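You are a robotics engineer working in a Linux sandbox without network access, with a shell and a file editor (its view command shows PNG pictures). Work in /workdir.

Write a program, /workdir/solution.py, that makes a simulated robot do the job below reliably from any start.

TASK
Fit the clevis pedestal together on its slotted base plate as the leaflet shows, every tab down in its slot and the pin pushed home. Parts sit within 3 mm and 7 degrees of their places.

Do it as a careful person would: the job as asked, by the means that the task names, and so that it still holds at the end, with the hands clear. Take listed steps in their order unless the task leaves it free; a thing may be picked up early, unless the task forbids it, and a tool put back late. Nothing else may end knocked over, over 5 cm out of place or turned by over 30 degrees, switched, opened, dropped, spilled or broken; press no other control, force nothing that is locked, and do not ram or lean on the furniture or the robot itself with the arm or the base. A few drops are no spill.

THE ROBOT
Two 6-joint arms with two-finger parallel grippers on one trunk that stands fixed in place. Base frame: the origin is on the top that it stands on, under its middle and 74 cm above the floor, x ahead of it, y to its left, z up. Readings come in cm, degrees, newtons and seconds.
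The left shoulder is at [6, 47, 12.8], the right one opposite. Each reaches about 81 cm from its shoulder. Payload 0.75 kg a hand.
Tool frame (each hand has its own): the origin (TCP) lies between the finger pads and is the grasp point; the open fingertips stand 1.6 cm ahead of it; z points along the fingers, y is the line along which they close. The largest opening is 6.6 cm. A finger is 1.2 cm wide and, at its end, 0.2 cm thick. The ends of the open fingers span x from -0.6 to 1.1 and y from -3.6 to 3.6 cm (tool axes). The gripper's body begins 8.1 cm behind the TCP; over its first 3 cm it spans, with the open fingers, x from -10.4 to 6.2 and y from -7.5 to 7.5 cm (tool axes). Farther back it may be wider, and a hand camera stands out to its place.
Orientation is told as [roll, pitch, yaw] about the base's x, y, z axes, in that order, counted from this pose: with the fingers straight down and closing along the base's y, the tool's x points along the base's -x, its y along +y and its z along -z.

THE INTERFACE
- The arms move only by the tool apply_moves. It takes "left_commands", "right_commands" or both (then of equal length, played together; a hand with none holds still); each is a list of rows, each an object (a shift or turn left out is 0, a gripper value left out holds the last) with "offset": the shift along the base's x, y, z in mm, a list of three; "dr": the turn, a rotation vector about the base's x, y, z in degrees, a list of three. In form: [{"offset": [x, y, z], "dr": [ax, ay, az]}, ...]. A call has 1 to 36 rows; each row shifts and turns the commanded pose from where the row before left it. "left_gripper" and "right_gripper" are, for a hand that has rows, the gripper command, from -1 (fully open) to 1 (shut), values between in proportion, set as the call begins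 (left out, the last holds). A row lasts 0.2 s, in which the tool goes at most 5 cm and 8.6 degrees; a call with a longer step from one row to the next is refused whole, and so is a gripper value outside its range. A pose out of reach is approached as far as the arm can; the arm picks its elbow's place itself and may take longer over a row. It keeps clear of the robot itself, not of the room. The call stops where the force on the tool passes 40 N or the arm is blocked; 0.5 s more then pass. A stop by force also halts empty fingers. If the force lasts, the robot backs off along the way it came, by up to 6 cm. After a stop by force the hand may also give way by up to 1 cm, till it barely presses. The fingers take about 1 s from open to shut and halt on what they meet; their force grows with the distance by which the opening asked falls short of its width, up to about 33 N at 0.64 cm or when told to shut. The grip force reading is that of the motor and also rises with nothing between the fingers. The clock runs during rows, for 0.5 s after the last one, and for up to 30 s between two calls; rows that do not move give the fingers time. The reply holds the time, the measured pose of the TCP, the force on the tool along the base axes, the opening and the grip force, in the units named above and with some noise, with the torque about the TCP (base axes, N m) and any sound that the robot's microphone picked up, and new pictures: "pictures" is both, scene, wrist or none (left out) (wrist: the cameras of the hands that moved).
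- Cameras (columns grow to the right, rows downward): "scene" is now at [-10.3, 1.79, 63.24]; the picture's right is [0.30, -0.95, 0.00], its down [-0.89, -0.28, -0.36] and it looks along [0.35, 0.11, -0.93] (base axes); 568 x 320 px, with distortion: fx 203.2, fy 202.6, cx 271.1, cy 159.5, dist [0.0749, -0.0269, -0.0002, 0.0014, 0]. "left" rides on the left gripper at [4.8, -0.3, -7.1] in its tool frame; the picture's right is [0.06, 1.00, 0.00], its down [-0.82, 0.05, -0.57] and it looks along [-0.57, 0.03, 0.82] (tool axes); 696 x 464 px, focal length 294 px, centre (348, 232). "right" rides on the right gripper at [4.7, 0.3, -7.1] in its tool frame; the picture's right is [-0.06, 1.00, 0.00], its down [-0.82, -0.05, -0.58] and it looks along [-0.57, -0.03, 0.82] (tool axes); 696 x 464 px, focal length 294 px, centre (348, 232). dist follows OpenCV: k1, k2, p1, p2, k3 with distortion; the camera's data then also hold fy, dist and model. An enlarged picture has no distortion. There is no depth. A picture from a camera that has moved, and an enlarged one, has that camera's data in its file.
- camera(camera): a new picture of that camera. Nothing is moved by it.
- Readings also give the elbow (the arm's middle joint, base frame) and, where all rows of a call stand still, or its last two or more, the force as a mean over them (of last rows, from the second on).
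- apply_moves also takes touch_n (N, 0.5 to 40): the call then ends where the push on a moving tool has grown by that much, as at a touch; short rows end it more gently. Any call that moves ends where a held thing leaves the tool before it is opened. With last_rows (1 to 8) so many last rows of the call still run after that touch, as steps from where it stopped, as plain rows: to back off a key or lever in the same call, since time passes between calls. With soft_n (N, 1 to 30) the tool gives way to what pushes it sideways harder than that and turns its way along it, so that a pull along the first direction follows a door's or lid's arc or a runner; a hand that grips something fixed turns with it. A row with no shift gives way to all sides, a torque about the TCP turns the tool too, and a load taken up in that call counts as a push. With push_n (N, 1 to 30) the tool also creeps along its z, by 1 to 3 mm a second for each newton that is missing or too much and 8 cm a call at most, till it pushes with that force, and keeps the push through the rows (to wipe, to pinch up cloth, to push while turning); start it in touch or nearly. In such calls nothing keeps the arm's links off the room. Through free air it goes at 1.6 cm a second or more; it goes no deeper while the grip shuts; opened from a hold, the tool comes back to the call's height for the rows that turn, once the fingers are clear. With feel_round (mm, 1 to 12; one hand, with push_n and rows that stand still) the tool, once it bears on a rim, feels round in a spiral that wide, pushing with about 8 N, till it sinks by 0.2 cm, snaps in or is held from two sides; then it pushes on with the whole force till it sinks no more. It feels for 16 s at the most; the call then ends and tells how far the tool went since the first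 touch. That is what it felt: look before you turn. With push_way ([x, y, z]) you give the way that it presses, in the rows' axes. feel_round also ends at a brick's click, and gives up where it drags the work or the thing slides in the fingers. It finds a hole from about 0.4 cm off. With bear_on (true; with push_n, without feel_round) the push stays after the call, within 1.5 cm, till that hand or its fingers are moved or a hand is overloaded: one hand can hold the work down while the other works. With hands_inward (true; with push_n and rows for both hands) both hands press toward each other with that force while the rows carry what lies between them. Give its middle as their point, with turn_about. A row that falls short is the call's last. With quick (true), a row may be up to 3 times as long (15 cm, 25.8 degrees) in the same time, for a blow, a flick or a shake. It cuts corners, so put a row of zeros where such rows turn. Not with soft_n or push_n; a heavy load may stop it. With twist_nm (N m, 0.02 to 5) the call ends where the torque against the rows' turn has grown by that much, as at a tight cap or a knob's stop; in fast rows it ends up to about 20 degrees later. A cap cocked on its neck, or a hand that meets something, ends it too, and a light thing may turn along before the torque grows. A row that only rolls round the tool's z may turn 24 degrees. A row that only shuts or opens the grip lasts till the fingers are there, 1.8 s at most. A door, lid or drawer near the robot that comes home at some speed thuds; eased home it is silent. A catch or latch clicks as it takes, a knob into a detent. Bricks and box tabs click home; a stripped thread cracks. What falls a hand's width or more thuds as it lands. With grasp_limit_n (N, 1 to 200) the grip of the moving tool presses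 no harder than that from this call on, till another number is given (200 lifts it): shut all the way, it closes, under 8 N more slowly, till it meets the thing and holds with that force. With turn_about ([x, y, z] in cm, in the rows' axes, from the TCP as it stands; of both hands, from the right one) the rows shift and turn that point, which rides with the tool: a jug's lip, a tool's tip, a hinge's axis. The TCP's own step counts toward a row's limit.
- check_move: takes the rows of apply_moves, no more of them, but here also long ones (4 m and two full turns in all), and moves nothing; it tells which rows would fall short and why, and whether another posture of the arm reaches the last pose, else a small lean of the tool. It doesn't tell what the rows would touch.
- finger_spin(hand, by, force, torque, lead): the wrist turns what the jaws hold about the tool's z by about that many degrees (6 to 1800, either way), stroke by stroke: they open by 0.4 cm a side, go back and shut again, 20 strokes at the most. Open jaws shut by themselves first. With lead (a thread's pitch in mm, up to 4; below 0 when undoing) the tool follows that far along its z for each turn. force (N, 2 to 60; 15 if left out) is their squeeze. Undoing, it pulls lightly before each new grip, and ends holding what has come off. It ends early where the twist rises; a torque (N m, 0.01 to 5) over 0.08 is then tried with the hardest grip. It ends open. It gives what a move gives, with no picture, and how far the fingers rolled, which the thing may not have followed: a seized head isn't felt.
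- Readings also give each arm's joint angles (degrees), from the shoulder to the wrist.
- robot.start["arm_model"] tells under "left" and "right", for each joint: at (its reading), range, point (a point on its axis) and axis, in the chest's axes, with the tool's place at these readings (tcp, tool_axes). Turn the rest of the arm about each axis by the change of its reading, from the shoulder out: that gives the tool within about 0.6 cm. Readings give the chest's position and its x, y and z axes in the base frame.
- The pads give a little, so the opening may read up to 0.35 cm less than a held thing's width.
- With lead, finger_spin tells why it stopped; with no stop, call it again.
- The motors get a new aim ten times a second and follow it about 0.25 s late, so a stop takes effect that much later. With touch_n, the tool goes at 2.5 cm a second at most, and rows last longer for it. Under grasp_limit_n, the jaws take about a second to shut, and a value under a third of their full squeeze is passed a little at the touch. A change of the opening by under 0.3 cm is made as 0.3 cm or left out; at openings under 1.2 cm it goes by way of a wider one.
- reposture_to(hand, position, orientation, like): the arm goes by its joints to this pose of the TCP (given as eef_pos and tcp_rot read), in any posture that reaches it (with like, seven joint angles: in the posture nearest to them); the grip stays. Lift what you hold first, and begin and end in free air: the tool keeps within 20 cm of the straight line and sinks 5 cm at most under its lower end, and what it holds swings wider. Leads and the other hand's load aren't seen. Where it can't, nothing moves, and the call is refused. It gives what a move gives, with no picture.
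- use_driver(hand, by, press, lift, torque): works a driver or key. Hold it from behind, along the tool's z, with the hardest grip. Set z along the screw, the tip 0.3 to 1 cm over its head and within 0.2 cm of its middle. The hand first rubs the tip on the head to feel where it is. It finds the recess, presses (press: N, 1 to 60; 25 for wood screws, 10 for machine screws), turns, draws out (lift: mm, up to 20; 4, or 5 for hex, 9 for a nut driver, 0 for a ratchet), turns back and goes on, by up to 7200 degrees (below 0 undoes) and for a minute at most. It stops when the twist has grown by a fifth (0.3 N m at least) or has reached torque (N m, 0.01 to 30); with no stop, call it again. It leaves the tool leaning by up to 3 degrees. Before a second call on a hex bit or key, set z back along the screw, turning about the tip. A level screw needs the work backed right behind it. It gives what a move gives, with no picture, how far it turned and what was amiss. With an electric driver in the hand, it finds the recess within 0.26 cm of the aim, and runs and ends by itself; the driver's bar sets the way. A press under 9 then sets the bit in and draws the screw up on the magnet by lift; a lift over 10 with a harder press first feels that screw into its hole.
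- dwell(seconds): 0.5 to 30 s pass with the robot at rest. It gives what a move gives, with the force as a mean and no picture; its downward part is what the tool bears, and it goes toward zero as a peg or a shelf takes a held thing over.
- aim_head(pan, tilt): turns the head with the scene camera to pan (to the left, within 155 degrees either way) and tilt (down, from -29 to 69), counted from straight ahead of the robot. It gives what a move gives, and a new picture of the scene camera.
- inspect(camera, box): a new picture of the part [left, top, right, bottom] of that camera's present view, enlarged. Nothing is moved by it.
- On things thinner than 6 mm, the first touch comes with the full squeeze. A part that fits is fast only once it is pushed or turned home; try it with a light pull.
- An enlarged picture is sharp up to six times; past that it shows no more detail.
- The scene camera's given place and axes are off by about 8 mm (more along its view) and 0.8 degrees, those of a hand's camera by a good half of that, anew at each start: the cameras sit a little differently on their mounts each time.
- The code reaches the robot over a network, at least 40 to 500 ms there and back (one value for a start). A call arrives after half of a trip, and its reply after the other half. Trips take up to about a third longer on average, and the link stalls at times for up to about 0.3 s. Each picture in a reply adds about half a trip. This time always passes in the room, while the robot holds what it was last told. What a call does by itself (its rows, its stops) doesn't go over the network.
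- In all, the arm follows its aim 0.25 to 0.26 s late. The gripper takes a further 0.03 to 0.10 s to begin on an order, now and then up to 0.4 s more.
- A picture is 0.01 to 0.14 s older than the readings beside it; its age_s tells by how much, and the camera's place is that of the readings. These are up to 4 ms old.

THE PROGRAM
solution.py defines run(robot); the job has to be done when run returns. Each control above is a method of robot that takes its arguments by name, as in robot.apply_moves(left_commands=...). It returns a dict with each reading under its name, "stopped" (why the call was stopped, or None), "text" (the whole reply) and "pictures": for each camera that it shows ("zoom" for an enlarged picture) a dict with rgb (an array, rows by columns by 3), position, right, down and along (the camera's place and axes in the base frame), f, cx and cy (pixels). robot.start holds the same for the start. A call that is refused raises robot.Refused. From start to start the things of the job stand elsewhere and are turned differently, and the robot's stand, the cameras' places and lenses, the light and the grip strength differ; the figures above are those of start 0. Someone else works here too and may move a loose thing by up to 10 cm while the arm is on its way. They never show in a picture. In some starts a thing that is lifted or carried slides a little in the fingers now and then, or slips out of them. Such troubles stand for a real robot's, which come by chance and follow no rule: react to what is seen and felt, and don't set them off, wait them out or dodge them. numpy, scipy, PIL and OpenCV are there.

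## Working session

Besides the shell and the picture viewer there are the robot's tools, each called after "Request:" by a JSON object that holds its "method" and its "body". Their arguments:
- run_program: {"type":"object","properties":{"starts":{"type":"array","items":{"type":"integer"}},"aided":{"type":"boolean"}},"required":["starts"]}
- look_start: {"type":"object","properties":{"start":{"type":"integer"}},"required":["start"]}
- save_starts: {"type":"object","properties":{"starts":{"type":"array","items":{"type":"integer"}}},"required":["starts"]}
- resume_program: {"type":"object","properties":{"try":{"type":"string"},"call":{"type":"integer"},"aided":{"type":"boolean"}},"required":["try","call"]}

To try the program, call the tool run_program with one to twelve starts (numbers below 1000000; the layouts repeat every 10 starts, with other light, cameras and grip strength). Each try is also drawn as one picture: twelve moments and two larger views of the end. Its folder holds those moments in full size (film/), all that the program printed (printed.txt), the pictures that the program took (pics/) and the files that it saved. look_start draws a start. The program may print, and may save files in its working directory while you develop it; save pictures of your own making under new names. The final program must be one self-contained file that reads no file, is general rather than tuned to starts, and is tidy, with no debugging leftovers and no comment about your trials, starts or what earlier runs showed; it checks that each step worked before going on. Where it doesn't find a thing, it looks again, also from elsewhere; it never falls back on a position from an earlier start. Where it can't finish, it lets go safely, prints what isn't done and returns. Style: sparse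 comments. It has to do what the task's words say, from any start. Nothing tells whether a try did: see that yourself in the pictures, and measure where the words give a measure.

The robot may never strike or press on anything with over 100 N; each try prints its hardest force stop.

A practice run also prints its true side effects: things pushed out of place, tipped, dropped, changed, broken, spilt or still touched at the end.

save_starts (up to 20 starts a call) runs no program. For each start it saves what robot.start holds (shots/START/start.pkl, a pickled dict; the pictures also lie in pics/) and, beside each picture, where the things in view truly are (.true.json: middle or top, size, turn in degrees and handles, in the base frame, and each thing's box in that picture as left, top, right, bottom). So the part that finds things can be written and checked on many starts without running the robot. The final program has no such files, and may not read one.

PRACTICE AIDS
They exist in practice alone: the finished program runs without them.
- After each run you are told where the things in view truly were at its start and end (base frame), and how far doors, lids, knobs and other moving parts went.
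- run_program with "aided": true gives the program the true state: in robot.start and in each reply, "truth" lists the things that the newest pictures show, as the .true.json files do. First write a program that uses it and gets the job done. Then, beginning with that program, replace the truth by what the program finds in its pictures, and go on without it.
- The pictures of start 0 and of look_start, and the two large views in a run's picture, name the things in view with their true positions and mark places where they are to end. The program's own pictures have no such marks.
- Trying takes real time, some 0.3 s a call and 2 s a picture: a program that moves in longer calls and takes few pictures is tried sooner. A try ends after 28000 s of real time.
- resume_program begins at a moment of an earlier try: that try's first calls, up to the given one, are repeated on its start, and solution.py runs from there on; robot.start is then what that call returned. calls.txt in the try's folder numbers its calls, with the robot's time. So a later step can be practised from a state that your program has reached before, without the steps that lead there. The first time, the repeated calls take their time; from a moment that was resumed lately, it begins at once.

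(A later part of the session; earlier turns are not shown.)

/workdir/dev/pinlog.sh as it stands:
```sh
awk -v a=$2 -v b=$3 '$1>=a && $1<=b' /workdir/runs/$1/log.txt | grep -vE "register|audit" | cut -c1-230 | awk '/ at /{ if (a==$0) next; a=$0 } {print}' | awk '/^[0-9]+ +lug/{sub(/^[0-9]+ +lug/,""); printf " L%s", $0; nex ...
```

Request:
{"method": "run_program", "body": {"starts": [100,101,102,103,104,105,106,107,108,109]}}

```text
start 100: the program ran to its end; ended at 1152 s after 642 calls; force stops 0; side effects: none; picture: runs/034_start100/film.png
truly, at the start (base frame, cm): slotted base plate middle [18.2, -0.8, 0.3], turned 61.0 degrees; long web middle [14.0, -18.0, 3.7], turned -180.0 degrees; end gusset middle [6.0, 17.7, 3.1], turned 180.0 degrees; clevis lug middle [6.0, 26.8, 3.2], turned -180.0 degrees; long web middle [14.0, -22.5, 3.7], turned -180.0 degrees; end gusset middle [6.0, 22.2, 3.1], turned 180.0 degrees; clevis lug middle [6.0, 31.3, 3.2], turned -180.0 degrees; cross web middle [14.0, -27.0, 3.4], turned -180.0 degrees; cross web middle [14.0, -31.5, 3.4], turned -180.0 degrees; cross web middle [14.0, -36.0, 3.4], turned -180.0 degrees; threaded boss middle [31.6, 7.6, 1.0], turned 75.0 degrees; threaded boss middle [24.7, 23.0, 1.0], turned 62.0 degrees; threaded boss middle [31.2, 27.1, 1.0], turned 91.0 degrees; threaded boss middle [21.1, 41.0, 1.0], turned 56.0 degrees; top plate middle [15.0, 21.5, 2.1], turned 90.0 degrees; clevis pin middle [15.0, 34.0, 2.2], turned 90.0 degrees
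truly, at the end (base frame, cm): slotted base plate middle [18.2, -0.8, 0.3], turned 61.0 degrees; long web middle [19.7, -1.7, 3.1], turned -119.0 degrees; end gusset middle [21.5, 5.2, 2.5], turned 61.0 degrees; clevis lug middle [18.8, 0.3, 8.2], turned -29.0 degrees; long web middle [16.6, 0.1, 3.1], turned -119.0 degrees; end gusset middle [14.8, -6.7, 2.5], turned -119.0 degrees; clevis lug middle [17.6, -1.9, 8.2], turned -29.0 degrees; cross web middle [16.0, -4.7, 2.8], turned -29.0 degrees; cross web middle [18.2, -0.8, 2.8], turned -29.0 degrees; cross web middle [20.3, 3.1, 2.8], turned -29.0 degrees; threaded boss middle [17.8, 8.4, 1.1], turned 52.0 degrees; threaded boss middle [26.1, 3.8, 1.1], turned 115.0 degrees; threaded boss middle [10.2, -5.3, 1.1], turned -22.0 degrees; threaded boss middle [18.6, -9.9, 1.1], turned -1.0 degrees; top plate middle [18.2, -0.8, 5.9], turned 61.0 degrees; clevis pin middle [18.4, -0.3, 8.7], turned 61.0 degrees
The pedestal is fitted together.

start 101: the program ran to its end; ended at 1167 s after 894 calls; force stops 0; side effects: none; picture: runs/034_start101/film.png
truly, at the start (base frame, cm): slotted base plate middle [13.9, -2.4, 0.3], turned 82.0 degrees; long web middle [14.0, -18.0, 3.7], turned -180.0 degrees; end gusset middle [6.0, 17.7, 3.1], turned 180.0 degrees; clevis lug middle [6.0, 26.8, 3.2], turned -180.0 degrees; long web middle [14.0, -22.5, 3.7], turned -180.0 degrees; end gusset middle [6.0, 22.2, 3.1], turned 180.0 degrees; clevis lug middle [6.0, 31.3, 3.2], turned -180.0 degrees; cross web middle [14.0, -27.0, 3.4], turned -180.0 degrees; cross web middle [14.0, -31.5, 3.4], turned -180.0 degrees; cross web middle [14.0, -36.0, 3.4], turned -180.0 degrees; threaded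 boss middle [31.3, 18.1, 1.0], turned 98.0 degrees; threaded boss middle [22.6, 19.0, 1.0], turned 89.0 degrees; threaded boss middle [26.2, 26.4, 1.0], turned 114.0 degrees; threaded boss middle [20.1, 39.8, 1.0], turned 91.0 degrees; top plate middle [15.0, 21.5, 2.1], turned 90.0 degrees; clevis pin middle [15.0, 34.0, 2.2], turned 90.0 degrees
truly, at the end (base frame, cm): slotted base plate middle [13.9, -2.4, 0.3], turned 82.0 degrees; long web middle [12.1, -2.2, 3.1], turned -98.0 degrees; end gusset middle [14.8, 4.4, 2.5], turned 82.0 degrees; clevis lug middle [14.0, -1.1, 8.2], turned -8.0 degrees; long web middle [15.6, -2.7, 3.1], turned -98.0 degrees; end gusset middle [12.9, -9.1, 2.5], turned -98.0 degrees; clevis lug middle [13.7, -3.7, 8.2], turned -8.0 degrees; cross web middle [13.2, -6.8, 2.8], turned 172.0 degrees; cross web middle [13.8, -2.4, 2.8], turned 172.0 degrees; cross web middle [14.4, 2.0, 2.8], turned 172.0 degrees; threaded boss middle [10.2, 6.0, 1.1], turned 69.0 degrees; threaded boss middle [19.7, 4.7, 1.1], turned 23.0 degrees; threaded boss middle [17.6, -10.8, 1.1], turned 111.0 degrees; threaded boss middle [8.0, -9.4, 1.1], turned 152.0 degrees; top plate middle [13.9, -2.4, 5.9], turned 82.0 degrees; clevis pin middle [13.9, -1.9, 8.7], turned 82.0 degrees
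The pedestal is fitted together.

start 102: the program ran to its end; ended at 1241 s after 1045 calls; force stops 0; side effects: none; picture: runs/034_start102/film.png
truly, at the start (base frame, cm): slotted base plate middle [14.3, -4.5, 0.3], turned 88.0 degrees; long web middle [14.0, -18.0, 3.7], turned -180.0 degrees; end gusset middle [6.0, 17.7, 3.1], turned 180.0 degrees; clevis lug middle [6.0, 26.8, 3.2], turned -180.0 degrees; long web middle [14.0, -22.5, 3.7], turned -180.0 degrees; end gusset middle [6.0, 22.2, 3.1], turned 180.0 degrees; clevis lug middle [6.0, 31.3, 3.2], turned -180.0 degrees; cross web middle [14.0, -27.0, 3.4], turned -180.0 degrees; cross web middle [14.0, -31.5, 3.4], turned -180.0 degrees; cross web middle [14.0, -36.0, 3.4], turned -180.0 degrees; threaded boss middle [19.2, 8.7, 1.0], turned 89.0 degrees; threaded boss middle [26.5, 10.7, 1.0], turned 106.0 degrees; threaded boss middle [31.9, 19.2, 1.0], turned 102.0 degrees; threaded boss middle [25.5, 25.7, 1.0], turned 127.0 degrees; top plate middle [13.2, 22.1, 2.1], turned 89.0 degrees; clevis pin middle [15.0, 34.0, 2.2], turned 90.0 degrees
truly, at the end (base frame, cm): slotted base plate middle [14.3, -4.5, 0.3], turned 88.0 degrees; long web middle [12.5, -4.4, 3.1], turned -92.0 degrees; end gusset middle [14.5, 2.2, 2.5], turned 88.0 degrees; clevis lug middle [14.3, -3.2, 8.2], turned -2.0 degrees; long web middle [16.1, -4.6, 3.1], turned -92.0 degrees; end gusset middle [14.0, -11.3, 2.5], turned -92.0 degrees; clevis lug middle [14.2, -5.8, 8.2], turned -2.0 degrees; cross web middle [14.1, -9.0, 2.8], turned 178.0 degrees; cross web middle [14.3, -4.5, 2.8], turned 178.0 degrees; cross web middle [14.4, 0.0, 2.8], turned 178.0 degrees; threaded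 boss middle [19.4, 3.1, 1.1], turned 42.0 degrees; threaded boss middle [9.1, -12.1, 1.1], turned 130.0 degrees; threaded boss middle [9.7, 3.5, 1.1], turned 113.0 degrees; threaded boss middle [18.8, -12.5, 1.1], turned 109.0 degrees; top plate middle [14.3, -4.5, 5.9], turned 88.0 degrees; clevis pin middle [14.2, -4.0, 8.7], turned 88.0 degrees
Setback: the threaded boss is not where it was
Setback: no clear way for the left hand
The pedestal is fitted together.

start 103: the program ran to its end; ended at 1282 s after 644 calls; force stops 0; side effects: none; picture: runs/034_start103/film.png
truly, at the start (base frame, cm): slotted base plate middle [14.4, 0.1, 0.3], turned 82.0 degrees; long web middle [14.0, -18.0, 3.7], turned -180.0 degrees; end gusset middle [6.0, 17.7, 3.1], turned 180.0 degrees; clevis lug middle [6.0, 26.8, 3.2], turned -180.0 degrees; long web middle [14.0, -22.5, 3.7], turned -180.0 degrees; end gusset middle [6.0, 22.2, 3.1], turned 180.0 degrees; clevis lug middle [6.0, 31.3, 3.2], turned -180.0 degrees; cross web middle [14.0, -27.0, 3.4], turned -180.0 degrees; cross web middle [14.0, -31.5, 3.4], turned -180.0 degrees; cross web middle [14.0, -36.0, 3.4], turned -180.0 degrees; threaded boss middle [24.8, 14.4, 1.0], turned 91.0 degrees; threaded boss middle [28.2, 21.5, 1.0], turned 101.0 degrees; threaded boss middle [28.6, 26.0, 1.0], turned 109.0 degrees; threaded boss middle [31.3, 31.8, 1.0], turned 77.0 degrees; top plate middle [14.6, 21.9, 2.1], turned 92.0 degrees; clevis pin middle [15.0, 34.0, 2.2], turned 90.0 degrees
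truly, at the end (base frame, cm): slotted base plate middle [14.4, 0.0, 0.3], turned 82.0 degrees; long web middle [12.7, 0.3, 3.1], turned -98.0 degrees; end gusset middle [15.3, 6.8, 2.5], turned 83.0 degrees; clevis lug middle [14.7, 1.4, 8.2], turned -8.0 degrees; long web middle [16.2, -0.2, 3.1], turned -98.0 degrees; end gusset middle [13.5, -6.7, 2.5], turned -98.0 degrees; clevis lug middle [14.3, -1.2, 8.2], turned -8.0 degrees; cross web middle [13.8, -4.4, 2.8], turned 172.0 degrees; cross web middle [14.4, 0.0, 2.8], turned 172.0 degrees; cross web middle [15.1, 4.5, 2.8], turned 172.0 degrees; threaded boss middle [10.7, 8.5, 1.1], turned 78.0 degrees; threaded boss middle [20.2, 7.1, 1.1], turned 20.0 degrees; threaded boss middle [18.1, -8.4, 1.1], turned 91.0 degrees; threaded boss middle [8.6, -7.0, 1.1], turned -55.0 degrees; top plate middle [14.5, 0.1, 5.9], turned 82.0 degrees; clevis pin middle [14.6, 0.6, 8.7], turned 82.0 degrees
The pedestal is fitted together.

start 104: the program ran to its end; ended at 958 s after 648 calls; force stops 0; side effects: none; picture: runs/034_start104/film.png
truly, at the start (base frame, cm): slotted base plate middle [18.1, -0.6, 0.3], turned 84.0 degrees; long web middle [14.0, -18.0, 3.7], turned -180.0 degrees; end gusset middle [6.0, 17.7, 3.1], turned 180.0 degrees; clevis lug middle [6.0, 26.8, 3.2], turned -180.0 degrees; long web middle [14.0, -22.5, 3.7], turned -180.0 degrees; end gusset middle [6.0, 22.2, 3.1], turned 180.0 degrees; clevis lug middle [6.0, 31.3, 3.2], turned -180.0 degrees; cross web middle [14.0, -27.0, 3.4], turned -180.0 degrees; cross web middle [14.0, -31.5, 3.4], turned -180.0 degrees; cross web middle [14.0, -36.0, 3.4], turned -180.0 degrees; threaded boss middle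 [29.7, 12.1, 1.0], turned 87.0 degrees; threaded boss middle [30.8, 22.3, 1.0], turned 58.0 degrees; threaded boss middle [24.1, 21.7, 1.0], turned 127.0 degrees; threaded boss middle [25.2, 29.2, 1.0], turned 76.0 degrees; top plate middle [15.0, 21.5, 2.1], turned 90.0 degrees; clevis pin middle [15.0, 34.0, 2.2], turned 90.0 degrees
truly, at the end (base frame, cm): slotted base plate middle [18.1, -0.6, 0.3], turned 84.0 degrees; long web middle [16.3, -0.4, 3.1], turned -96.0 degrees; end gusset middle [18.8, 6.1, 2.5], turned 84.0 degrees; clevis lug middle [18.3, 0.6, 8.2], turned -6.0 degrees; long web middle [19.9, -0.8, 3.1], turned -96.0 degrees; end gusset middle [17.3, -7.4, 2.5], turned -96.0 degrees; clevis lug middle [18.0, -1.9, 8.2], turned -6.0 degrees; cross web middle [17.6, -5.1, 2.8], turned 174.0 degrees; cross web middle [18.1, -0.7, 2.8], turned 174.0 degrees; cross web middle [18.6, 3.8, 2.8], turned 174.0 degrees; threaded boss middle [14.2, 7.7, 1.1], turned 70.0 degrees; threaded boss middle [12.4, -7.9, 1.1], turned -10.0 degrees; threaded boss middle [23.8, 6.6, 1.1], turned 53.0 degrees; threaded boss middle [22.0, -9.0, 1.1], turned 65.0 degrees; top plate middle [18.1, -0.7, 5.9], turned 84.0 degrees; clevis pin middle [18.2, -0.1, 8.7], turned 84.0 degrees
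The pedestal is fitted together.

start 105: the program ran to its end; ended at 1081 s after 671 calls; force stops 0; side effects: none; picture: runs/034_start105/film.png
truly, at the start (base frame, cm): slotted base plate middle [15.5, 1.6, 0.3], turned 82.0 degrees; long web middle [14.0, -18.0, 3.7], turned -180.0 degrees; end gusset middle [6.0, 17.7, 3.1], turned 180.0 degrees; clevis lug middle [6.0, 26.8, 3.2], turned -180.0 degrees; long web middle [14.0, -22.5, 3.7], turned -180.0 degrees; end gusset middle [6.0, 22.2, 3.1], turned 180.0 degrees; clevis lug middle [6.0, 31.3, 3.2], turned -180.0 degrees; cross web middle [14.0, -27.0, 3.4], turned -180.0 degrees; cross web middle [14.0, -31.5, 3.4], turned -180.0 degrees; cross web middle [14.0, -36.0, 3.4], turned -180.0 degrees; threaded boss middle [27.3, 9.1, 1.0], turned 116.0 degrees; threaded boss middle [23.1, 24.0, 1.0], turned 65.0 degrees; threaded boss middle [29.7, 22.9, 1.0], turned 54.0 degrees; threaded boss middle [22.9, 30.9, 1.0], turned 98.0 degrees; top plate middle [13.2, 22.0, 2.1], turned 90.0 degrees; clevis pin middle [15.0, 34.0, 2.2], turned 90.0 degrees
truly, at the end (base frame, cm): slotted base plate middle [15.3, 1.6, 0.3], turned 82.0 degrees; long web middle [13.5, 1.9, 3.1], turned -98.0 degrees; end gusset middle [16.3, 8.3, 2.5], turned 82.0 degrees; clevis lug middle [15.5, 2.9, 8.2], turned -8.0 degrees; long web middle [17.1, 1.4, 3.1], turned -98.0 degrees; end gusset middle [14.4, -5.2, 2.5], turned -98.0 degrees; clevis lug middle [15.1, 0.4, 8.2], turned -8.0 degrees; cross web middle [14.7, -2.9, 2.8], turned 172.0 degrees; cross web middle [15.3, 1.6, 2.8], turned 172.0 degrees; cross web middle [16.0, 6.0, 2.8], turned -8.0 degrees; threaded boss middle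 [11.6, 10.0, 1.1], turned 115.0 degrees; threaded boss middle [21.1, 8.7, 1.1], turned -3.0 degrees; threaded boss middle [19.0, -6.9, 1.1], turned 48.0 degrees; threaded boss middle [9.5, -5.5, 1.1], turned 7.0 degrees; top plate middle [15.3, 1.6, 5.9], turned 82.0 degrees; clevis pin middle [15.4, 2.1, 8.7], turned 82.0 degrees
Setback: the threaded boss is not where it was
The pedestal is fitted together.

start 106: the program ran to its end; ended at 1186 s after 653 calls; force stops 0; side effects: none; picture: runs/034_start106/film.png
truly, at the start (base frame, cm): slotted base plate middle [16.2, -2.0, 0.3], turned 96.0 degrees; long web middle [19.0, -18.0, 3.7], turned -180.0 degrees; end gusset middle [11.0, 17.7, 3.1], turned 180.0 degrees; clevis lug middle [11.0, 26.8, 3.2], turned -180.0 degrees; long web middle [19.0, -22.5, 3.7], turned -180.0 degrees; end gusset middle [11.0, 22.2, 3.1], turned 180.0 degrees; clevis lug middle [11.0, 31.3, 3.2], turned -180.0 degrees; cross web middle [19.0, -27.0, 3.4], turned -180.0 degrees; cross web middle [19.0, -31.5, 3.4], turned -180.0 degrees; cross web middle [19.0, -36.0, 3.4], turned -180.0 degrees; threaded boss middle [29.0, 12.3, 1.0], turned 107.0 degrees; threaded boss middle [29.8, 18.7, 1.0], turned 68.0 degrees; threaded boss middle [28.1, 26.9, 1.0], turned 76.0 degrees; threaded boss middle [25.1, 41.1, 1.0], turned 122.0 degrees; top plate middle [20.0, 21.5, 2.1], turned 90.0 degrees; clevis pin middle [20.0, 34.0, 2.2], turned 90.0 degrees
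truly, at the end (base frame, cm): slotted base plate middle [16.2, -2.0, 0.3], turned 96.0 degrees; long web middle [14.4, -2.3, 3.1], turned -84.0 degrees; end gusset middle [15.5, 4.7, 2.5], turned 96.0 degrees; clevis lug middle [16.1, -0.7, 8.2], turned -174.0 degrees; long web middle [18.0, -1.9, 3.1], turned -84.0 degrees; end gusset middle [17.0, -8.8, 2.5], turned -84.0 degrees; clevis lug middle [16.4, -3.3, 8.2], turned -174.0 degrees; cross web middle [16.7, -6.5, 2.8], turned -174.0 degrees; cross web middle [16.2, -2.0, 2.8], turned -173.0 degrees; cross web middle [15.7, 2.4, 2.8], turned -174.0 degrees; threaded boss middle [20.1, 6.2, 1.1], turned 44.0 degrees; threaded boss middle [10.6, 5.1, 1.1], turned 99.0 degrees; threaded boss middle [12.4, -10.4, 1.1], turned 21.0 degrees; threaded boss middle [21.9, -9.3, 1.1], turned 106.0 degrees; top plate middle [16.3, -2.0, 5.9], turned 96.0 degrees; clevis pin middle [16.2, -1.5, 8.7], turned 96.0 degrees
The pedestal is fitted together.

start 107: the program ran to its end; ended at 1273 s after 718 calls; force stops 0; side effects: none; picture: runs/034_start107/film.png
truly, at the start (base frame, cm): slotted base plate middle [16.5, -0.9, 0.3], turned 75.0 degrees; long web middle [14.0, -18.0, 3.7], turned -180.0 degrees; end gusset middle [6.0, 17.7, 3.1], turned 180.0 degrees; clevis lug middle [6.0, 26.8, 3.2], turned -180.0 degrees; long web middle [14.0, -22.5, 3.7], turned -180.0 degrees; end gusset middle [6.0, 22.2, 3.1], turned 180.0 degrees; clevis lug middle [6.0, 31.3, 3.2], turned -180.0 degrees; cross web middle [14.0, -27.0, 3.4], turned -180.0 degrees; cross web middle [14.0, -31.5, 3.4], turned -180.0 degrees; cross web middle [14.0, -36.0, 3.4], turned -180.0 degrees; threaded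 boss middle [30.4, 12.4, 1.0], turned 82.0 degrees; threaded boss middle [31.4, 17.4, 1.0], turned 102.0 degrees; threaded boss middle [31.3, 23.4, 1.0], turned 67.0 degrees; threaded boss middle [23.5, 26.4, 1.0], turned 73.0 degrees; top plate middle [14.8, 21.9, 2.1], turned 90.0 degrees; clevis pin middle [15.0, 34.0, 2.2], turned 90.0 degrees
truly, at the end (base frame, cm): slotted base plate middle [16.5, -0.9, 0.3], turned 75.0 degrees; long web middle [18.3, -1.4, 3.1], turned -105.0 degrees; end gusset middle [18.3, 5.6, 2.5], turned 75.0 degrees; clevis lug middle [16.9, 0.4, 8.2], turned -15.0 degrees; long web middle [14.8, -0.4, 3.1], turned -105.0 degrees; end gusset middle [14.7, -7.5, 2.5], turned -105.0 degrees; clevis lug middle [16.2, -2.2, 8.2], turned -16.0 degrees; cross web middle [15.3, -5.2, 2.8], turned -15.0 degrees; cross web middle [16.5, -0.9, 2.8], turned -15.0 degrees; cross web middle [17.7, 3.4, 2.8], turned -15.0 degrees; threaded boss middle [14.0, 7.9, 1.1], turned 67.0 degrees; threaded boss middle [23.2, 5.3, 1.1], turned 18.0 degrees; threaded boss middle [19.1, -9.7, 1.1], turned 26.0 degrees; threaded boss middle [9.8, -7.2, 1.1], turned -7.0 degrees; top plate middle [16.6, -0.9, 5.9], turned 75.0 degrees; clevis pin middle [16.7, -0.4, 8.7], turned 75.0 degrees
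Setback: stopped in row 1 (right hand): the held thing left the tool; the commanded pose is now the measured one
Setback: the threaded boss is not where it was
The pedestal is fitted together.

start 108: the program ran to its end; ended at 1080 s after 689 calls; force stops 0; side effects: none; picture: runs/034_start108/film.png
truly, at the start (base frame, cm): slotted base plate middle [17.3, -2.3, 0.3], turned 90.0 degrees; long web middle [14.0, -18.0, 3.7], turned -180.0 degrees; end gusset middle [6.0, 17.7, 3.1], turned 180.0 degrees; clevis lug middle [6.0, 26.8, 3.2], turned -180.0 degrees; long web middle [14.0, -22.5, 3.7], turned -180.0 degrees; end gusset middle [6.0, 22.2, 3.1], turned 180.0 degrees; clevis lug middle [6.0, 31.3, 3.2], turned -180.0 degrees; cross web middle [14.0, -27.0, 3.4], turned -180.0 degrees; cross web middle [14.0, -31.5, 3.4], turned -180.0 degrees; cross web middle [14.0, -36.0, 3.4], turned -180.0 degrees; threaded boss middle [27.9, 9.4, 1.0], turned 68.0 degrees; threaded boss middle [30.4, 19.2, 1.0], turned 70.0 degrees; threaded boss middle [25.0, 23.6, 1.0], turned 84.0 degrees; threaded boss middle [25.5, 35.1, 1.0], turned 118.0 degrees; top plate middle [13.6, 21.7, 2.1], turned 84.0 degrees; clevis pin middle [15.0, 34.0, 2.2], turned 90.0 degrees
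truly, at the end (base frame, cm): slotted base plate middle [17.3, -2.3, 0.3], turned 90.0 degrees; long web middle [15.5, -2.3, 3.1], turned -91.0 degrees; end gusset middle [17.3, 4.5, 2.5], turned 90.0 degrees; clevis lug middle [17.3, -0.9, 8.2], turned -1.0 degrees; long web middle [19.1, -2.3, 3.1], turned -91.0 degrees; end gusset middle [17.2, -9.1, 2.5], turned -91.0 degrees; clevis lug middle [17.3, -3.5, 8.2], turned 179.0 degrees; cross web middle [17.3, -6.8, 2.8], turned 180.0 degrees; cross web middle [17.3, -2.3, 2.8], turned 179.0 degrees; cross web middle [17.3, 2.2, 2.8], turned 180.0 degrees; threaded boss middle [12.5, 5.6, 1.1], turned 60.0 degrees; threaded boss middle [22.2, 5.4, 1.1], turned 1.0 degrees; threaded boss middle [12.4, -10.0, 1.1], turned 31.0 degrees; threaded boss middle [22.0, -10.1, 1.1], turned 109.0 degrees; top plate middle [17.3, -2.3, 5.9], turned 89.0 degrees; clevis pin middle [17.3, -1.7, 8.7], turned 89.0 degrees
The pedestal is fitted together.

start 109: the program ran to its end; ended at 1436 s after 824 calls; force stops 0; side effects: none; picture: runs/034_start109/film.png
truly, at the start (base frame, cm): slotted base plate middle [17.5, -1.3, 0.3], turned 76.0 degrees; long web middle [19.0, -18.0, 3.7], turned -180.0 degrees; end gusset middle [11.0, 17.7, 3.1], turned -180.0 degrees; clevis lug middle [11.0, 26.8, 3.2], turned -180.0 degrees; long web middle [19.0, -22.5, 3.7], turned -180.0 degrees; end gusset middle [11.0, 22.2, 3.1], turned -180.0 degrees; clevis lug middle [11.0, 31.3, 3.2], turned -180.0 degrees; cross web middle [19.0, -27.0, 3.4], turned -180.0 degrees; cross web middle [19.0, -31.5, 3.4], turned -180.0 degrees; cross web middle [19.0, -36.0, 3.4], turned -180.0 degrees; threaded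 boss middle [30.0, 17.4, 1.0], turned 71.0 degrees; threaded boss middle [34.5, 18.1, 1.0], turned 130.0 degrees; threaded boss middle [27.4, 27.0, 1.0], turned 85.0 degrees; threaded boss middle [28.7, 40.4, 1.0], turned 53.0 degrees; top plate middle [20.0, 21.5, 2.1], turned 90.0 degrees; clevis pin middle [19.9, 34.0, 2.2], turned 90.0 degrees
truly, at the end (base frame, cm): slotted base plate middle [17.5, -1.3, 0.3], turned 76.0 degrees; long web middle [15.7, -0.8, 3.1], turned -104.0 degrees; end gusset middle [19.2, 5.3, 2.5], turned 76.0 degrees; clevis lug middle [17.8, 0.0, 8.2], turned 166.0 degrees; long web middle [19.2, -1.7, 3.1], turned -104.0 degrees; end gusset middle [15.8, -7.9, 2.5], turned -104.0 degrees; clevis lug middle [17.2, -2.5, 8.2], turned 166.0 degrees; cross web middle [16.4, -5.6, 2.8], turned 166.0 degrees; cross web middle [17.5, -1.3, 2.8], turned 166.0 degrees; cross web middle [18.6, 3.1, 2.8], turned 166.0 degrees; threaded boss middle [20.2, -10.0, 1.1], turned -87.0 degrees; threaded boss middle [14.8, 7.5, 1.1], turned 94.0 degrees; threaded boss middle [24.1, 5.1, 1.1], turned -11.0 degrees; threaded boss middle [10.8, -7.6, 1.1], turned -47.0 degrees; top plate middle [17.5, -1.2, 5.9], turned 76.0 degrees; clevis pin middle [17.6, -0.7, 8.7], turned 75.0 degrees
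Setback: stopped in row 15 (left hand): the held thing left the tool; the commanded pose is now the measured one
Setback: stopped in row 23 (left hand): the held thing left the tool; the commanded pose is now the measured one
Setback: the threaded boss needs another grip
The pedestal is fitted together.
```

View /workdir/runs/034_start109/film.png

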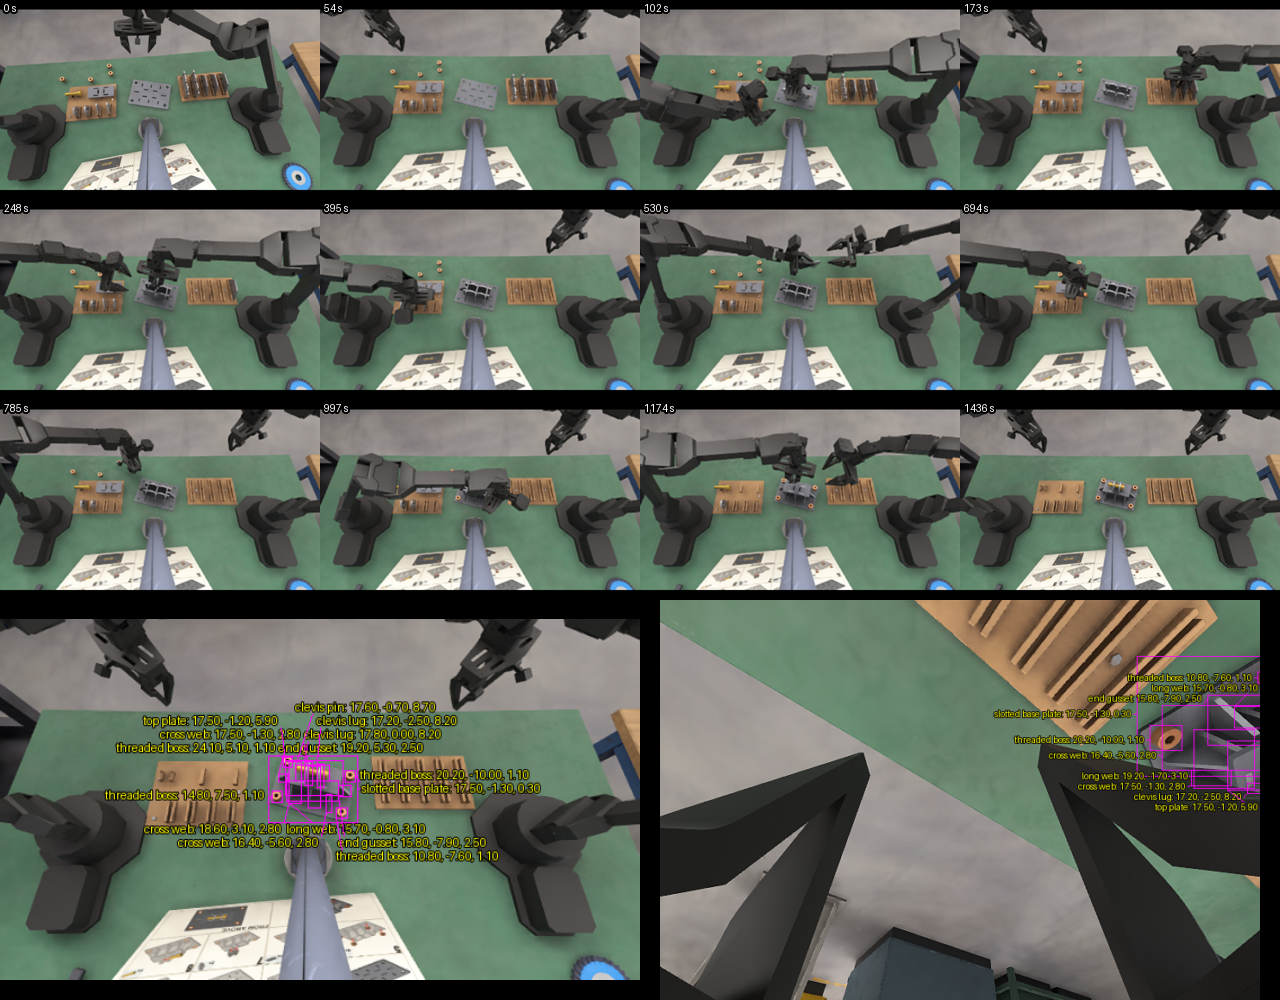

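```bash
cd /workdir; for s in 100 101 102 103 104 105 106 107 108 109; do echo "--- $s"; grep -E "TROUBLE|STOP|DROP|UNSEATED|DOUBT|GONE|hunt|audit|SOUND|feel|retreat" runs/034_start$s/log.txt | cut -c1-170; grep -E "^[0-9]+ +lug" runs/034_start$s/log.txt | tr -d '[]' | awk '{a=$4<0?-$4:$4; if(a>m)m=a; if($3>l)l=$3} END{print "max lug tilt",m,"lift",l}'; done
```

```text
--- 100
500     retreat right
1048     audit clevis lug 0.30 45 -> 0.92 141 [ 0.39 -0.6   0.33 -3.26  1.64 -0.33]
1075     audit clevis lug 0.38 59 -> 0.89 145 [ 0.35 -0.73  0.33 -2.73  0.93 -0.57]
1078     audit clevis lug 0.33 52 -> 0.87 144 [ 0.58 -1.06  0.44 -8.64  4.55 -0.26]
1102     retreat left
max lug tilt 8.4 lift 0.8
--- 101
1088     audit clevis lug 0.32 55 -> 0.88 137 [ 0.28 -0.64  0.27 -2.83 -0.02 -0.33]
1090     audit clevis lug 0.27 48 -> 0.88 138 [ 0.06 -0.29  0.35 -4.23  1.14 -0.7 ]
1092     audit clevis lug 0.23 42 -> 0.88 139 [ 0.22 -0.42  0.57 -5.06  1.88 -0.61]
1110     retreat left
max lug tilt 4.79 lift 0.64
--- 102
490     STOP apply_moves stopped in row 2 (right hand): it sank and bears again, or is held from two sides; the commanded pose is now the measured one
496     feel stopped in row 2 (right hand): it sank and bears again, or is held from two sides; the commanded pose is now the measured one
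560 TROUBLE the threaded boss is not where it was 
600     audit threaded boss 0.28 105 -> 0.45 157 [ 2.7  -0.42  0.05 -0.66  2.62  0.12]
600   hunt threaded boss 227 0.62 [0.28 0.61 0.73 0.71 0.56 0.7 ] [241.55  63.22   9.18] [-0.01  0.    1.  ] 88
600     audit threaded boss 0.28 105 -> 0.45 157 [ 2.7  -0.42  0.05 -0.66  2.62  0.12]
600   GONE threaded boss [316.9  188.79   5.36]
659   hunt threaded boss 138 0.57 [0.75 0.64 0.19 0.77 0.8 ] [318.4  191.47   8.59] [0.03 0.01 1.  ] 52
952     retreat right
956 TROUBLE no clear way for the left hand 
max lug tilt 0.68 lift 0.12
--- 103
1220     retreat left
max lug tilt 0.21 lift 0.15
--- 104
913     retreat left
max lug tilt 0.29 lift 0.19
--- 105
142     feel 
661 TROUBLE the threaded boss is not where it was 
697   hunt threaded boss 222 0.68 [0.74 0.73 0.59 0.62 0.78] [243.36 250.89   8.85] [ 0.02 -0.01  1.  ] 67
1035     retreat left
max lug tilt 0.41 lift 0.32
--- 106
1060     audit clevis lug 0.38 52 -> 0.87 133 [-0.47 -0.2   0.93 -7.04 -1.72  1.  ]
1063     audit clevis lug 0.31 42 -> 0.84 137 [ -0.58  -0.32   1.19 -13.14  -2.74   1.06]
1096     audit clevis lug 0.25 33 -> 0.85 122 [-0.19 -0.26  0.59 -4.37 -1.17  0.18]
1100     audit clevis lug 0.35 46 -> 0.85 124 [-0.18 -0.18  0.59 -7.33 -2.01  0.31]
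max lug tilt 12.52 lift 1.75
--- 107
148     STOP apply_moves stopped in row 1 (right hand): the held thing left the tool; the commanded pose is now the measured one
149 TROUBLE stopped in row 1 (right hand): the held thing left the tool; the commanded pose is now the measured one 
197   hunt long web 629 0.62 [0.75 0.64 0.4  0.66 0.69] [ 131.54 -222.54   36.03] [0. 0. 1.] 28
734     audit end gusset 0.60 50 -> 0.64 54 [ 0.9  -0.24 -0.22  0.8   0.9   3.54]
751 TROUBLE the threaded boss is not where it was 
790   hunt threaded boss 239 0.72 [0.71 0.71 0.74 0.69 0.73] [290.13 203.82   9.36] [0.01 0.   1.  ] 68
1195     audit clevis lug 0.22 73 -> 0.83 221 [-0.13 -0.08  0.07 -5.23  1.7  -0.22]
1223     retreat left
1262     audit cross web 0.70 39 -> 0.83 43 [ 0.44  0.35 -1.9  -5.33  1.06 -0.26]
max lug tilt 4.96 lift 0.39
--- 108
691     audit cross web 0.66 41 -> 0.72 33 [ 0.07 -0.09  1.04 -2.75 -1.58 -0.98]
max lug tilt 0.36 lift 0.34
--- 109
402     STOP apply_moves stopped in row 15 (left hand): the held thing left the tool; the commanded pose is now the measured one
407 TROUBLE stopped in row 15 (left hand): the held thing left the tool; the commanded pose is now the measured one 
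464   hunt end gusset 326 0.77 [0.9  0.75 0.47 0.82 0.89 0.88] [80.37 99.51 14.48] [-0.79 -0.   -0.62] 28
604     STOP apply_moves stopped in row 23 (left hand): the held thing left the tool; the commanded pose is now the measured one
610 TROUBLE stopped in row 23 (left hand): the held thing left the tool; the commanded pose is now the measured one 
657   hunt threaded boss 228 0.67 [0.55 0.7  0.73 0.67 0.69 0.66] [169.89 138.31  10.97] [-0.15 -0.99 -0.  ] 33
723 TROUBLE the threaded boss needs another grip 
1267     feel 
1386     retreat left
max lug tilt 0.26 lift 0.22
```

```bash
cd /workdir; sh dev/pinlog.sh 034_start106 1045 1125 | cut -c1-150; echo; awk '$1>=900 && $1<=1000' runs/034_start102/log.txt | grep -v register | cut -c1-250
```

```text
1045 at [-62.02 -0.72 -0.31 -0.39 -0.09 -0.03] [ 2.2 -5.9 -2.6]
1047 at [-60.22 0.36 -0.61 -0.23 0.04 0.02] [ 1.9 -7. -1.2]
1048 at [-57.72 1.33 0.51 0.06 -0.01 0.13] [ 1. -4.2 -2.7]
1048 look [0.79 0.81] 192 [ 2.01 -0.32 -0.7 -0.8 0.34 0.35] L [ 0.09 -0.04] L [ 0.05 -0.09]
1048 at [-55.46 1.39 0.57 0.06 -0.37 -0.06] [ 1. -4.2 -2.7]
1051 at [-56.12 0.34 2.08 0.28 -0.02 0.05] [ 1.2 -3.4 -2.2]
1051 look [0.76 0.87] 214 [-1.76 0.64 0.63 2.59 -0.62 -1.16] L [ 0.1 -0.06] L [ 0.06 -0.17]
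1051 at [-58.09 0.14 2.14 0.28 0.55 0.29] [ 1.2 -3.4 -2.2]
1054 at [-52.46 0.83 -0.71 0.14 -0.38 -0.41] [-0.2 -1.6 -2.7]
1054 look [0.69 0.66] 154 [ 0.76 0.3 -0.88 1.68 -0.06 -0.55] L [ 0.08 -0.02] L [ 0.05 -0.15]
1054 at [-51.37 0.91 -0.18 0.14 -0.29 -0.57] [-0.2 -1.6 -2.7]
1057 at [-52.57 -0.24 -0.49 -0.06 0.28 -0.22] [ 2. -6.4 -1.5]
1057 look [0.77 0.87] 210 [-1.18 -0.08 0.69 -0.66 -0.04 0.14] L [ 0.12 -0.04] L [ 0.02 -0.16]
1057 at [-53.91 -0.47 -0.81 -0.06 0.24 -0.09] [ 2. -6.4 -1.5]
1060 at [-51.82 -0.49 -0.21 0.03 0.25 0.18] [ 1.2 -7.2 -1.3]
1060 look [0.77 0.88] 195 [ 0.07 -0.15 0.09 -0.91 -0.06 0.38] L [ 0.12 -0.01] L [1. 5.94]
1060 at [-51.73 -0.41 -0.32 0.03 0.31 0.2 ] [ 1.2 -7.2 -1.3]
1063 at [-49.51 -0.47 0.28 0.13 0.23 -0.03] [ 0.7 -5.9 -1.7]
1063 look [0.75 0.83] 181 [ 0.69 -0.23 -0.31 -1.25 0.29 0.56] L [ 0.13 -0.07] L [ 1.75 12.52]
1063 at [-48.86 -0.51 0.37 0.13 -0.03 -0.12] [ 0.7 -5.9 -1.7]
1068 at [-52.44 0.19 0.08 -0. 0.25 0. ] [ 0.7 -1.9 1.1]
1068 look [0.79 0.76] 198 [-0.55 0.09 0.3 0.17 -0.41 -0.09] L [ 0.08 -0.01] L [ 0.13 -1.34]
1068 at [-52.99 0.17 -0.03 -0. 0.62 0.12] [ 0.7 -1.9 1.1]
1071 at [-49.28 -0.31 -0.64 0.15 0.24 0.19] [ 1.2 -7.3 -1.3]
1071 look [0.78 0.86] 188 [ 0.2 -0.11 -0.07 -0.61 0.18 0.2 ] L [0.1 0.03] L [ 0.12 -0.05]
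1071 at [-49.18 -0.42 -0.72 0.15 0.06 0.16] [ 1.2 -7.3 -1.3]
1074 at [-46.12 -0.67 -0.35 -0.12 0.41 0.05] [ 1.7 -5.1 -0.9]
1074 look [0.73 0.88] 180 [-0.14 -0.35 0.07 -1.26 0.02 0.51] L [ 0.11 -0.03] L [0.29 0.26]
1074 at [-46.27 -0.4 -0.31 -0.12 0.37 0.1 ] [ 1.7 -5.1 -0.9]
1078 at [-42.13 -0.37 -0.32 0.06 0.3 0.05] [ 2.1 -5.2 -1.4]
1078 look [0.72 0.83] 182 [ 0.12 -0.3 0.03 -0.38 -0.05 0.22] L [ 0.11 -0.04] L [0.3 0.12]
1078 at [-42.1 -0.22 -0.35 0.06 0.35 0.04] [ 2.1 -5.2 -1.4]
1081 at [-36.87 -0.25 -0.68 0.04 0.35 -0.04] [ 2.3 -5.4 0. ]
1081 look [0.66 0.81] 169 [-0.01 0.29 -0.33 0.76 0.16 -0.24] L [ 0.12 -0.01] L [ 0.16 -0.17]
1081 at [-36.85 -0.46 -0.33 0.04 0.23 -0.1 ] [ 2.3 -5.4 0. ]
1084 at [-35. -0.79 -0.03 -0. 0.42 0.11] [ 2.8 -6.5 -1.4]
1084 look [0.7 0.85] 177 [-0.03 -0.05 0.06 -0.27 -0.02 -0.03] L [ 0.13 -0.1 ] L [ 0.21 -0.01]
1084 at [-35.11 -0.78 -0.2 -0. 0.39 0.31] [ 2.8 -6.5 -1.4]
1087 at [-32.2 0.64 -0.21 0.15 0.02 -0.13] [ 2.5 -5.2 -0.8]
1087 look [0.7 0.88] 180 [ 0.21 0.04 0.11 -0.29 -0.06 0.08] L [ 0.09 -0.07] L [ 0.08 -0.3 ]
1087 at [-32.12 0.63 -0.39 0.15 0.07 -0.1 ] [ 2.5 -5.2 -0.8]
1090 at [-30.24 -0.02 -0.92 -0.03 -0.06 -0.34] [ 0.6 -6. -2.3]
1090 look [0.67 0.75] 160 [-0.08 -0.12 -0.17 0.42 0.19 -0.19] L [ 0.09 -0.06] L [ 0.05 -0.33]
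1090 at [-30.15 0.06 -0.65 -0.03 -0.24 -0.35] [ 0.6 -6. -2.3]
1093 at [-29. 0.11 -0.15 0.08 0.18 0. ] [ 1.7 -5. -0.8]
1093 look [0.7 0.8] 171 [-0.06 0.23 0.14 0.57 -0.26 -0.21] L [ 0.06 -0.02] L [ 0.06 -0.21]
1093 at [-29.21 -0. -0.39 0.08 0.43 0.03] [ 1.7 -5. -0.8]
1096 at [-26.4 -0.38 -0.5 0.22 0.15 0. ] [ 1.9 -5.4 -1.5]
1096 look [0.74 0.84] 160 [ 0.11 -0.01 -0.06 0.44 0.17 -0.26] L [0.7 3.9] L [ 0.02 -0.34]
1096 at [-26.3 -0.15 -0.34 0.22 -0.01 0.03] [ 1.9 -5.4 -1.5]
1100 at [-24.5 -0.09 0.14 0.08 0.16 -0.03] [ 1.9 -5.2 -1.5]
1100 look [0.75 0.85] 161 [-0.38 0.26 0.2 0.47 -0.09 -0.15] L [0.96 7.47] L [ 0.02 -0.33]
1100 at [-24.83 -0.29 0.12 0.08 0.27 0.02] [ 1.9 -5.2 -1.5]
1102 at [-23.26 0.14 -0.6 0. 0.16 -0.05] [ 2.7 -5.3 -1. ]
1102 look [0.76 0.87] 157 [ 0.09 0.05 -0.27 0.13 0.05 -0.13] L [ 0.11 -0.13] L [ 0.03 -0.32]
1102 at [-23.1 0.09 -0.44 0. 0.09 0.01] [ 2.7 -5.3 -1. ]
1106 at [-18.57 0.07 -0.06 0.17 0.12 -0.14] [ 1.6 -5.3 -0.6]
1106 look [0.69 0.85] 132 [ 0.22 -0.2 0.25 -0.23 -0.11 0.04] L [0.3 0.19] L [ 0.01 -0.33]
1106 at [-18.59 0.21 -0.43 0.17 0.19 -0.17] [ 1.6 -5.3 -0.6]
1109 at [-14.25 0.39 -0.55 0.13 0.28 -0.15] [ 2.2 -5.4 -1.2]
1109 look [0.72 0.83] 126 [-0.24 0.33 -0.32 0.34 -0.18 -0.12] L [0.37 0.05] L [-0.1 -0.35]
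1109 at [-14.36 0.11 -0.45 0.13 0.4 -0.17] [ 2.2 -5.4 -1.2]
1112 at [-10.11 0.15 -0.67 0.16 0.2 -0.16] [ 2. -5.4 -1.1]
1112 look [0.72 0.88] 116 [ 0.06 0.17 -0.03 0.08 0.03 0.07] L [ 0.28 -0.07] L [0.19 0.81]
1112 at [-10.14 0.04 -0.41 0.16 0.23 -0.18] [ 2. -5.4 -1.1]
1115 at [-9.87 -0.11 -0.32 -0.06 0.39 -0.01] [ 1.7 -3.9 -1.4]
1115 look [0.65 0.85] 110 [ 0.52 -0.09 0.04 0.03 0.22 -0.08] L [ 0.07 -0.23] L [-0.02 1.82]
1115 at [-9.36 -0.05 -0.48 -0.06 0.19 -0.02] [ 1.7 -3.9 -1.4]
1122 review clevis pin False [-10.34 -0.05 -0.75 1.86 -0.06 -0.06]
1122 way right [169. -95. 127.]

902   spot 0.75 171 [  5.58   2.     1.42   0.71  -0.38 179.97] [ 0.    0.   -0.01]
905   spot 0.83 106 [-0.23  0.45  0.09 -0.03 -0.21 -0.13] [0.06 0.15 1.51]
913   grasp left 5.5 27.2 [ 0.02  0.14  0.13 -0.04 -0.    0.23]
915     way left [ 61. 267. 127.] [150. -34. 127.] [150. -34. 127.]
925     way right [ 163. -159.  155.]
929   look [0.68 0.81] 241 [ 0.31  0.05 -0.32 -1.39 -0.11  0.54] base [146.77 -46.4   87.62]
932     at [-0.73  1.38 12.51  0.51 -0.35  0.04] [ 0.6 -6.4 -0.5]
934     at [ 0.76  0.47 10.88 -0.   -0.3  -0.05] [ 0.7 -3.1 -0.8]
935     at [ 1.2   0.09 10.22  0.28 -0.07  0.06] [ 0.6 -6.5 -0.2]
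936     at [-1.45 -0.45 12.94  0.24  0.43  0.05] [-1.3  5.8 -2.4]
938     at [ 0.47  0.42  7.66 -0.2  -0.31 -0.04] [ 0.   3.3 -1.4]
939     at [-1.09 -1.1   8.91  0.16  0.12  0.06] [ 0.1 -3.3 -1.8]
940     at [-0.3  -0.53  7.    0.06  0.11 -0.04] [ 2.  -5.9 -0.5]
942     at [ 0.02 -0.14  2.48 -0.24  0.18 -0.02] [0.1 0.4 1.4]
943     at [-0.18 -0.05  0.08 -0.25  0.18 -0.02] [-0.8  0.2  5.3]
946   review clevis lug False [ 0.44  0.2   0.04  0.06 -0.09  0.15]
946 == clevis lug | l tip[ 0.  0. 27.] at[ 54. 309.  54.] z[ 0.13  0.   -0.99] face-180 | l tip[ 0.  0. 27.] at[142. -59. 105.] z[ 0.13 -0.01 -0.99] face178 True
946     way right [ 300. -300.  190.]
952     retreat right
956 TROUBLE no clear way for the left hand 
962 == clevis lug | l tip[ 0.  0. 27.] at[ 63. 309.  54.] z[-0.13  0.   -0.99] face0 | l tip[ 0.  0. 27.] at[142. -59. 105.] z[ 0.13 -0.01 -0.99] face178 True
962     way left [ 71. 274. 113.]
966   spot 0.72 158 [  5.6    2.75   1.53  -0.28  -0.66 179.67] [-0.   -0.    0.01]
969   spot 0.92 97 [-0.19 -0.04 -0.02 -0.34  0.1   0.01] [-0.24 -0.07  0.68]
975   grasp left 5.5 27.0 [-0.35 -0.8   0.37 -0.   -0.08  0.01]
977     way left [ 68. 312. 102.] [260. 312. 102.] [260. -59. 126.] [142. -59. 126.]
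992     way right [ 161. -185.  155.]
996   look [0.76 0.84] 255 [-0.87 -0.02 -0.27  0.5   0.02  0.22] base [146.77 -46.63  87.65]
1000     at [-1.15 -0.86 11.09  0.05 -0.1   0.24] [ 0.1 -7.8 -0.6]
```

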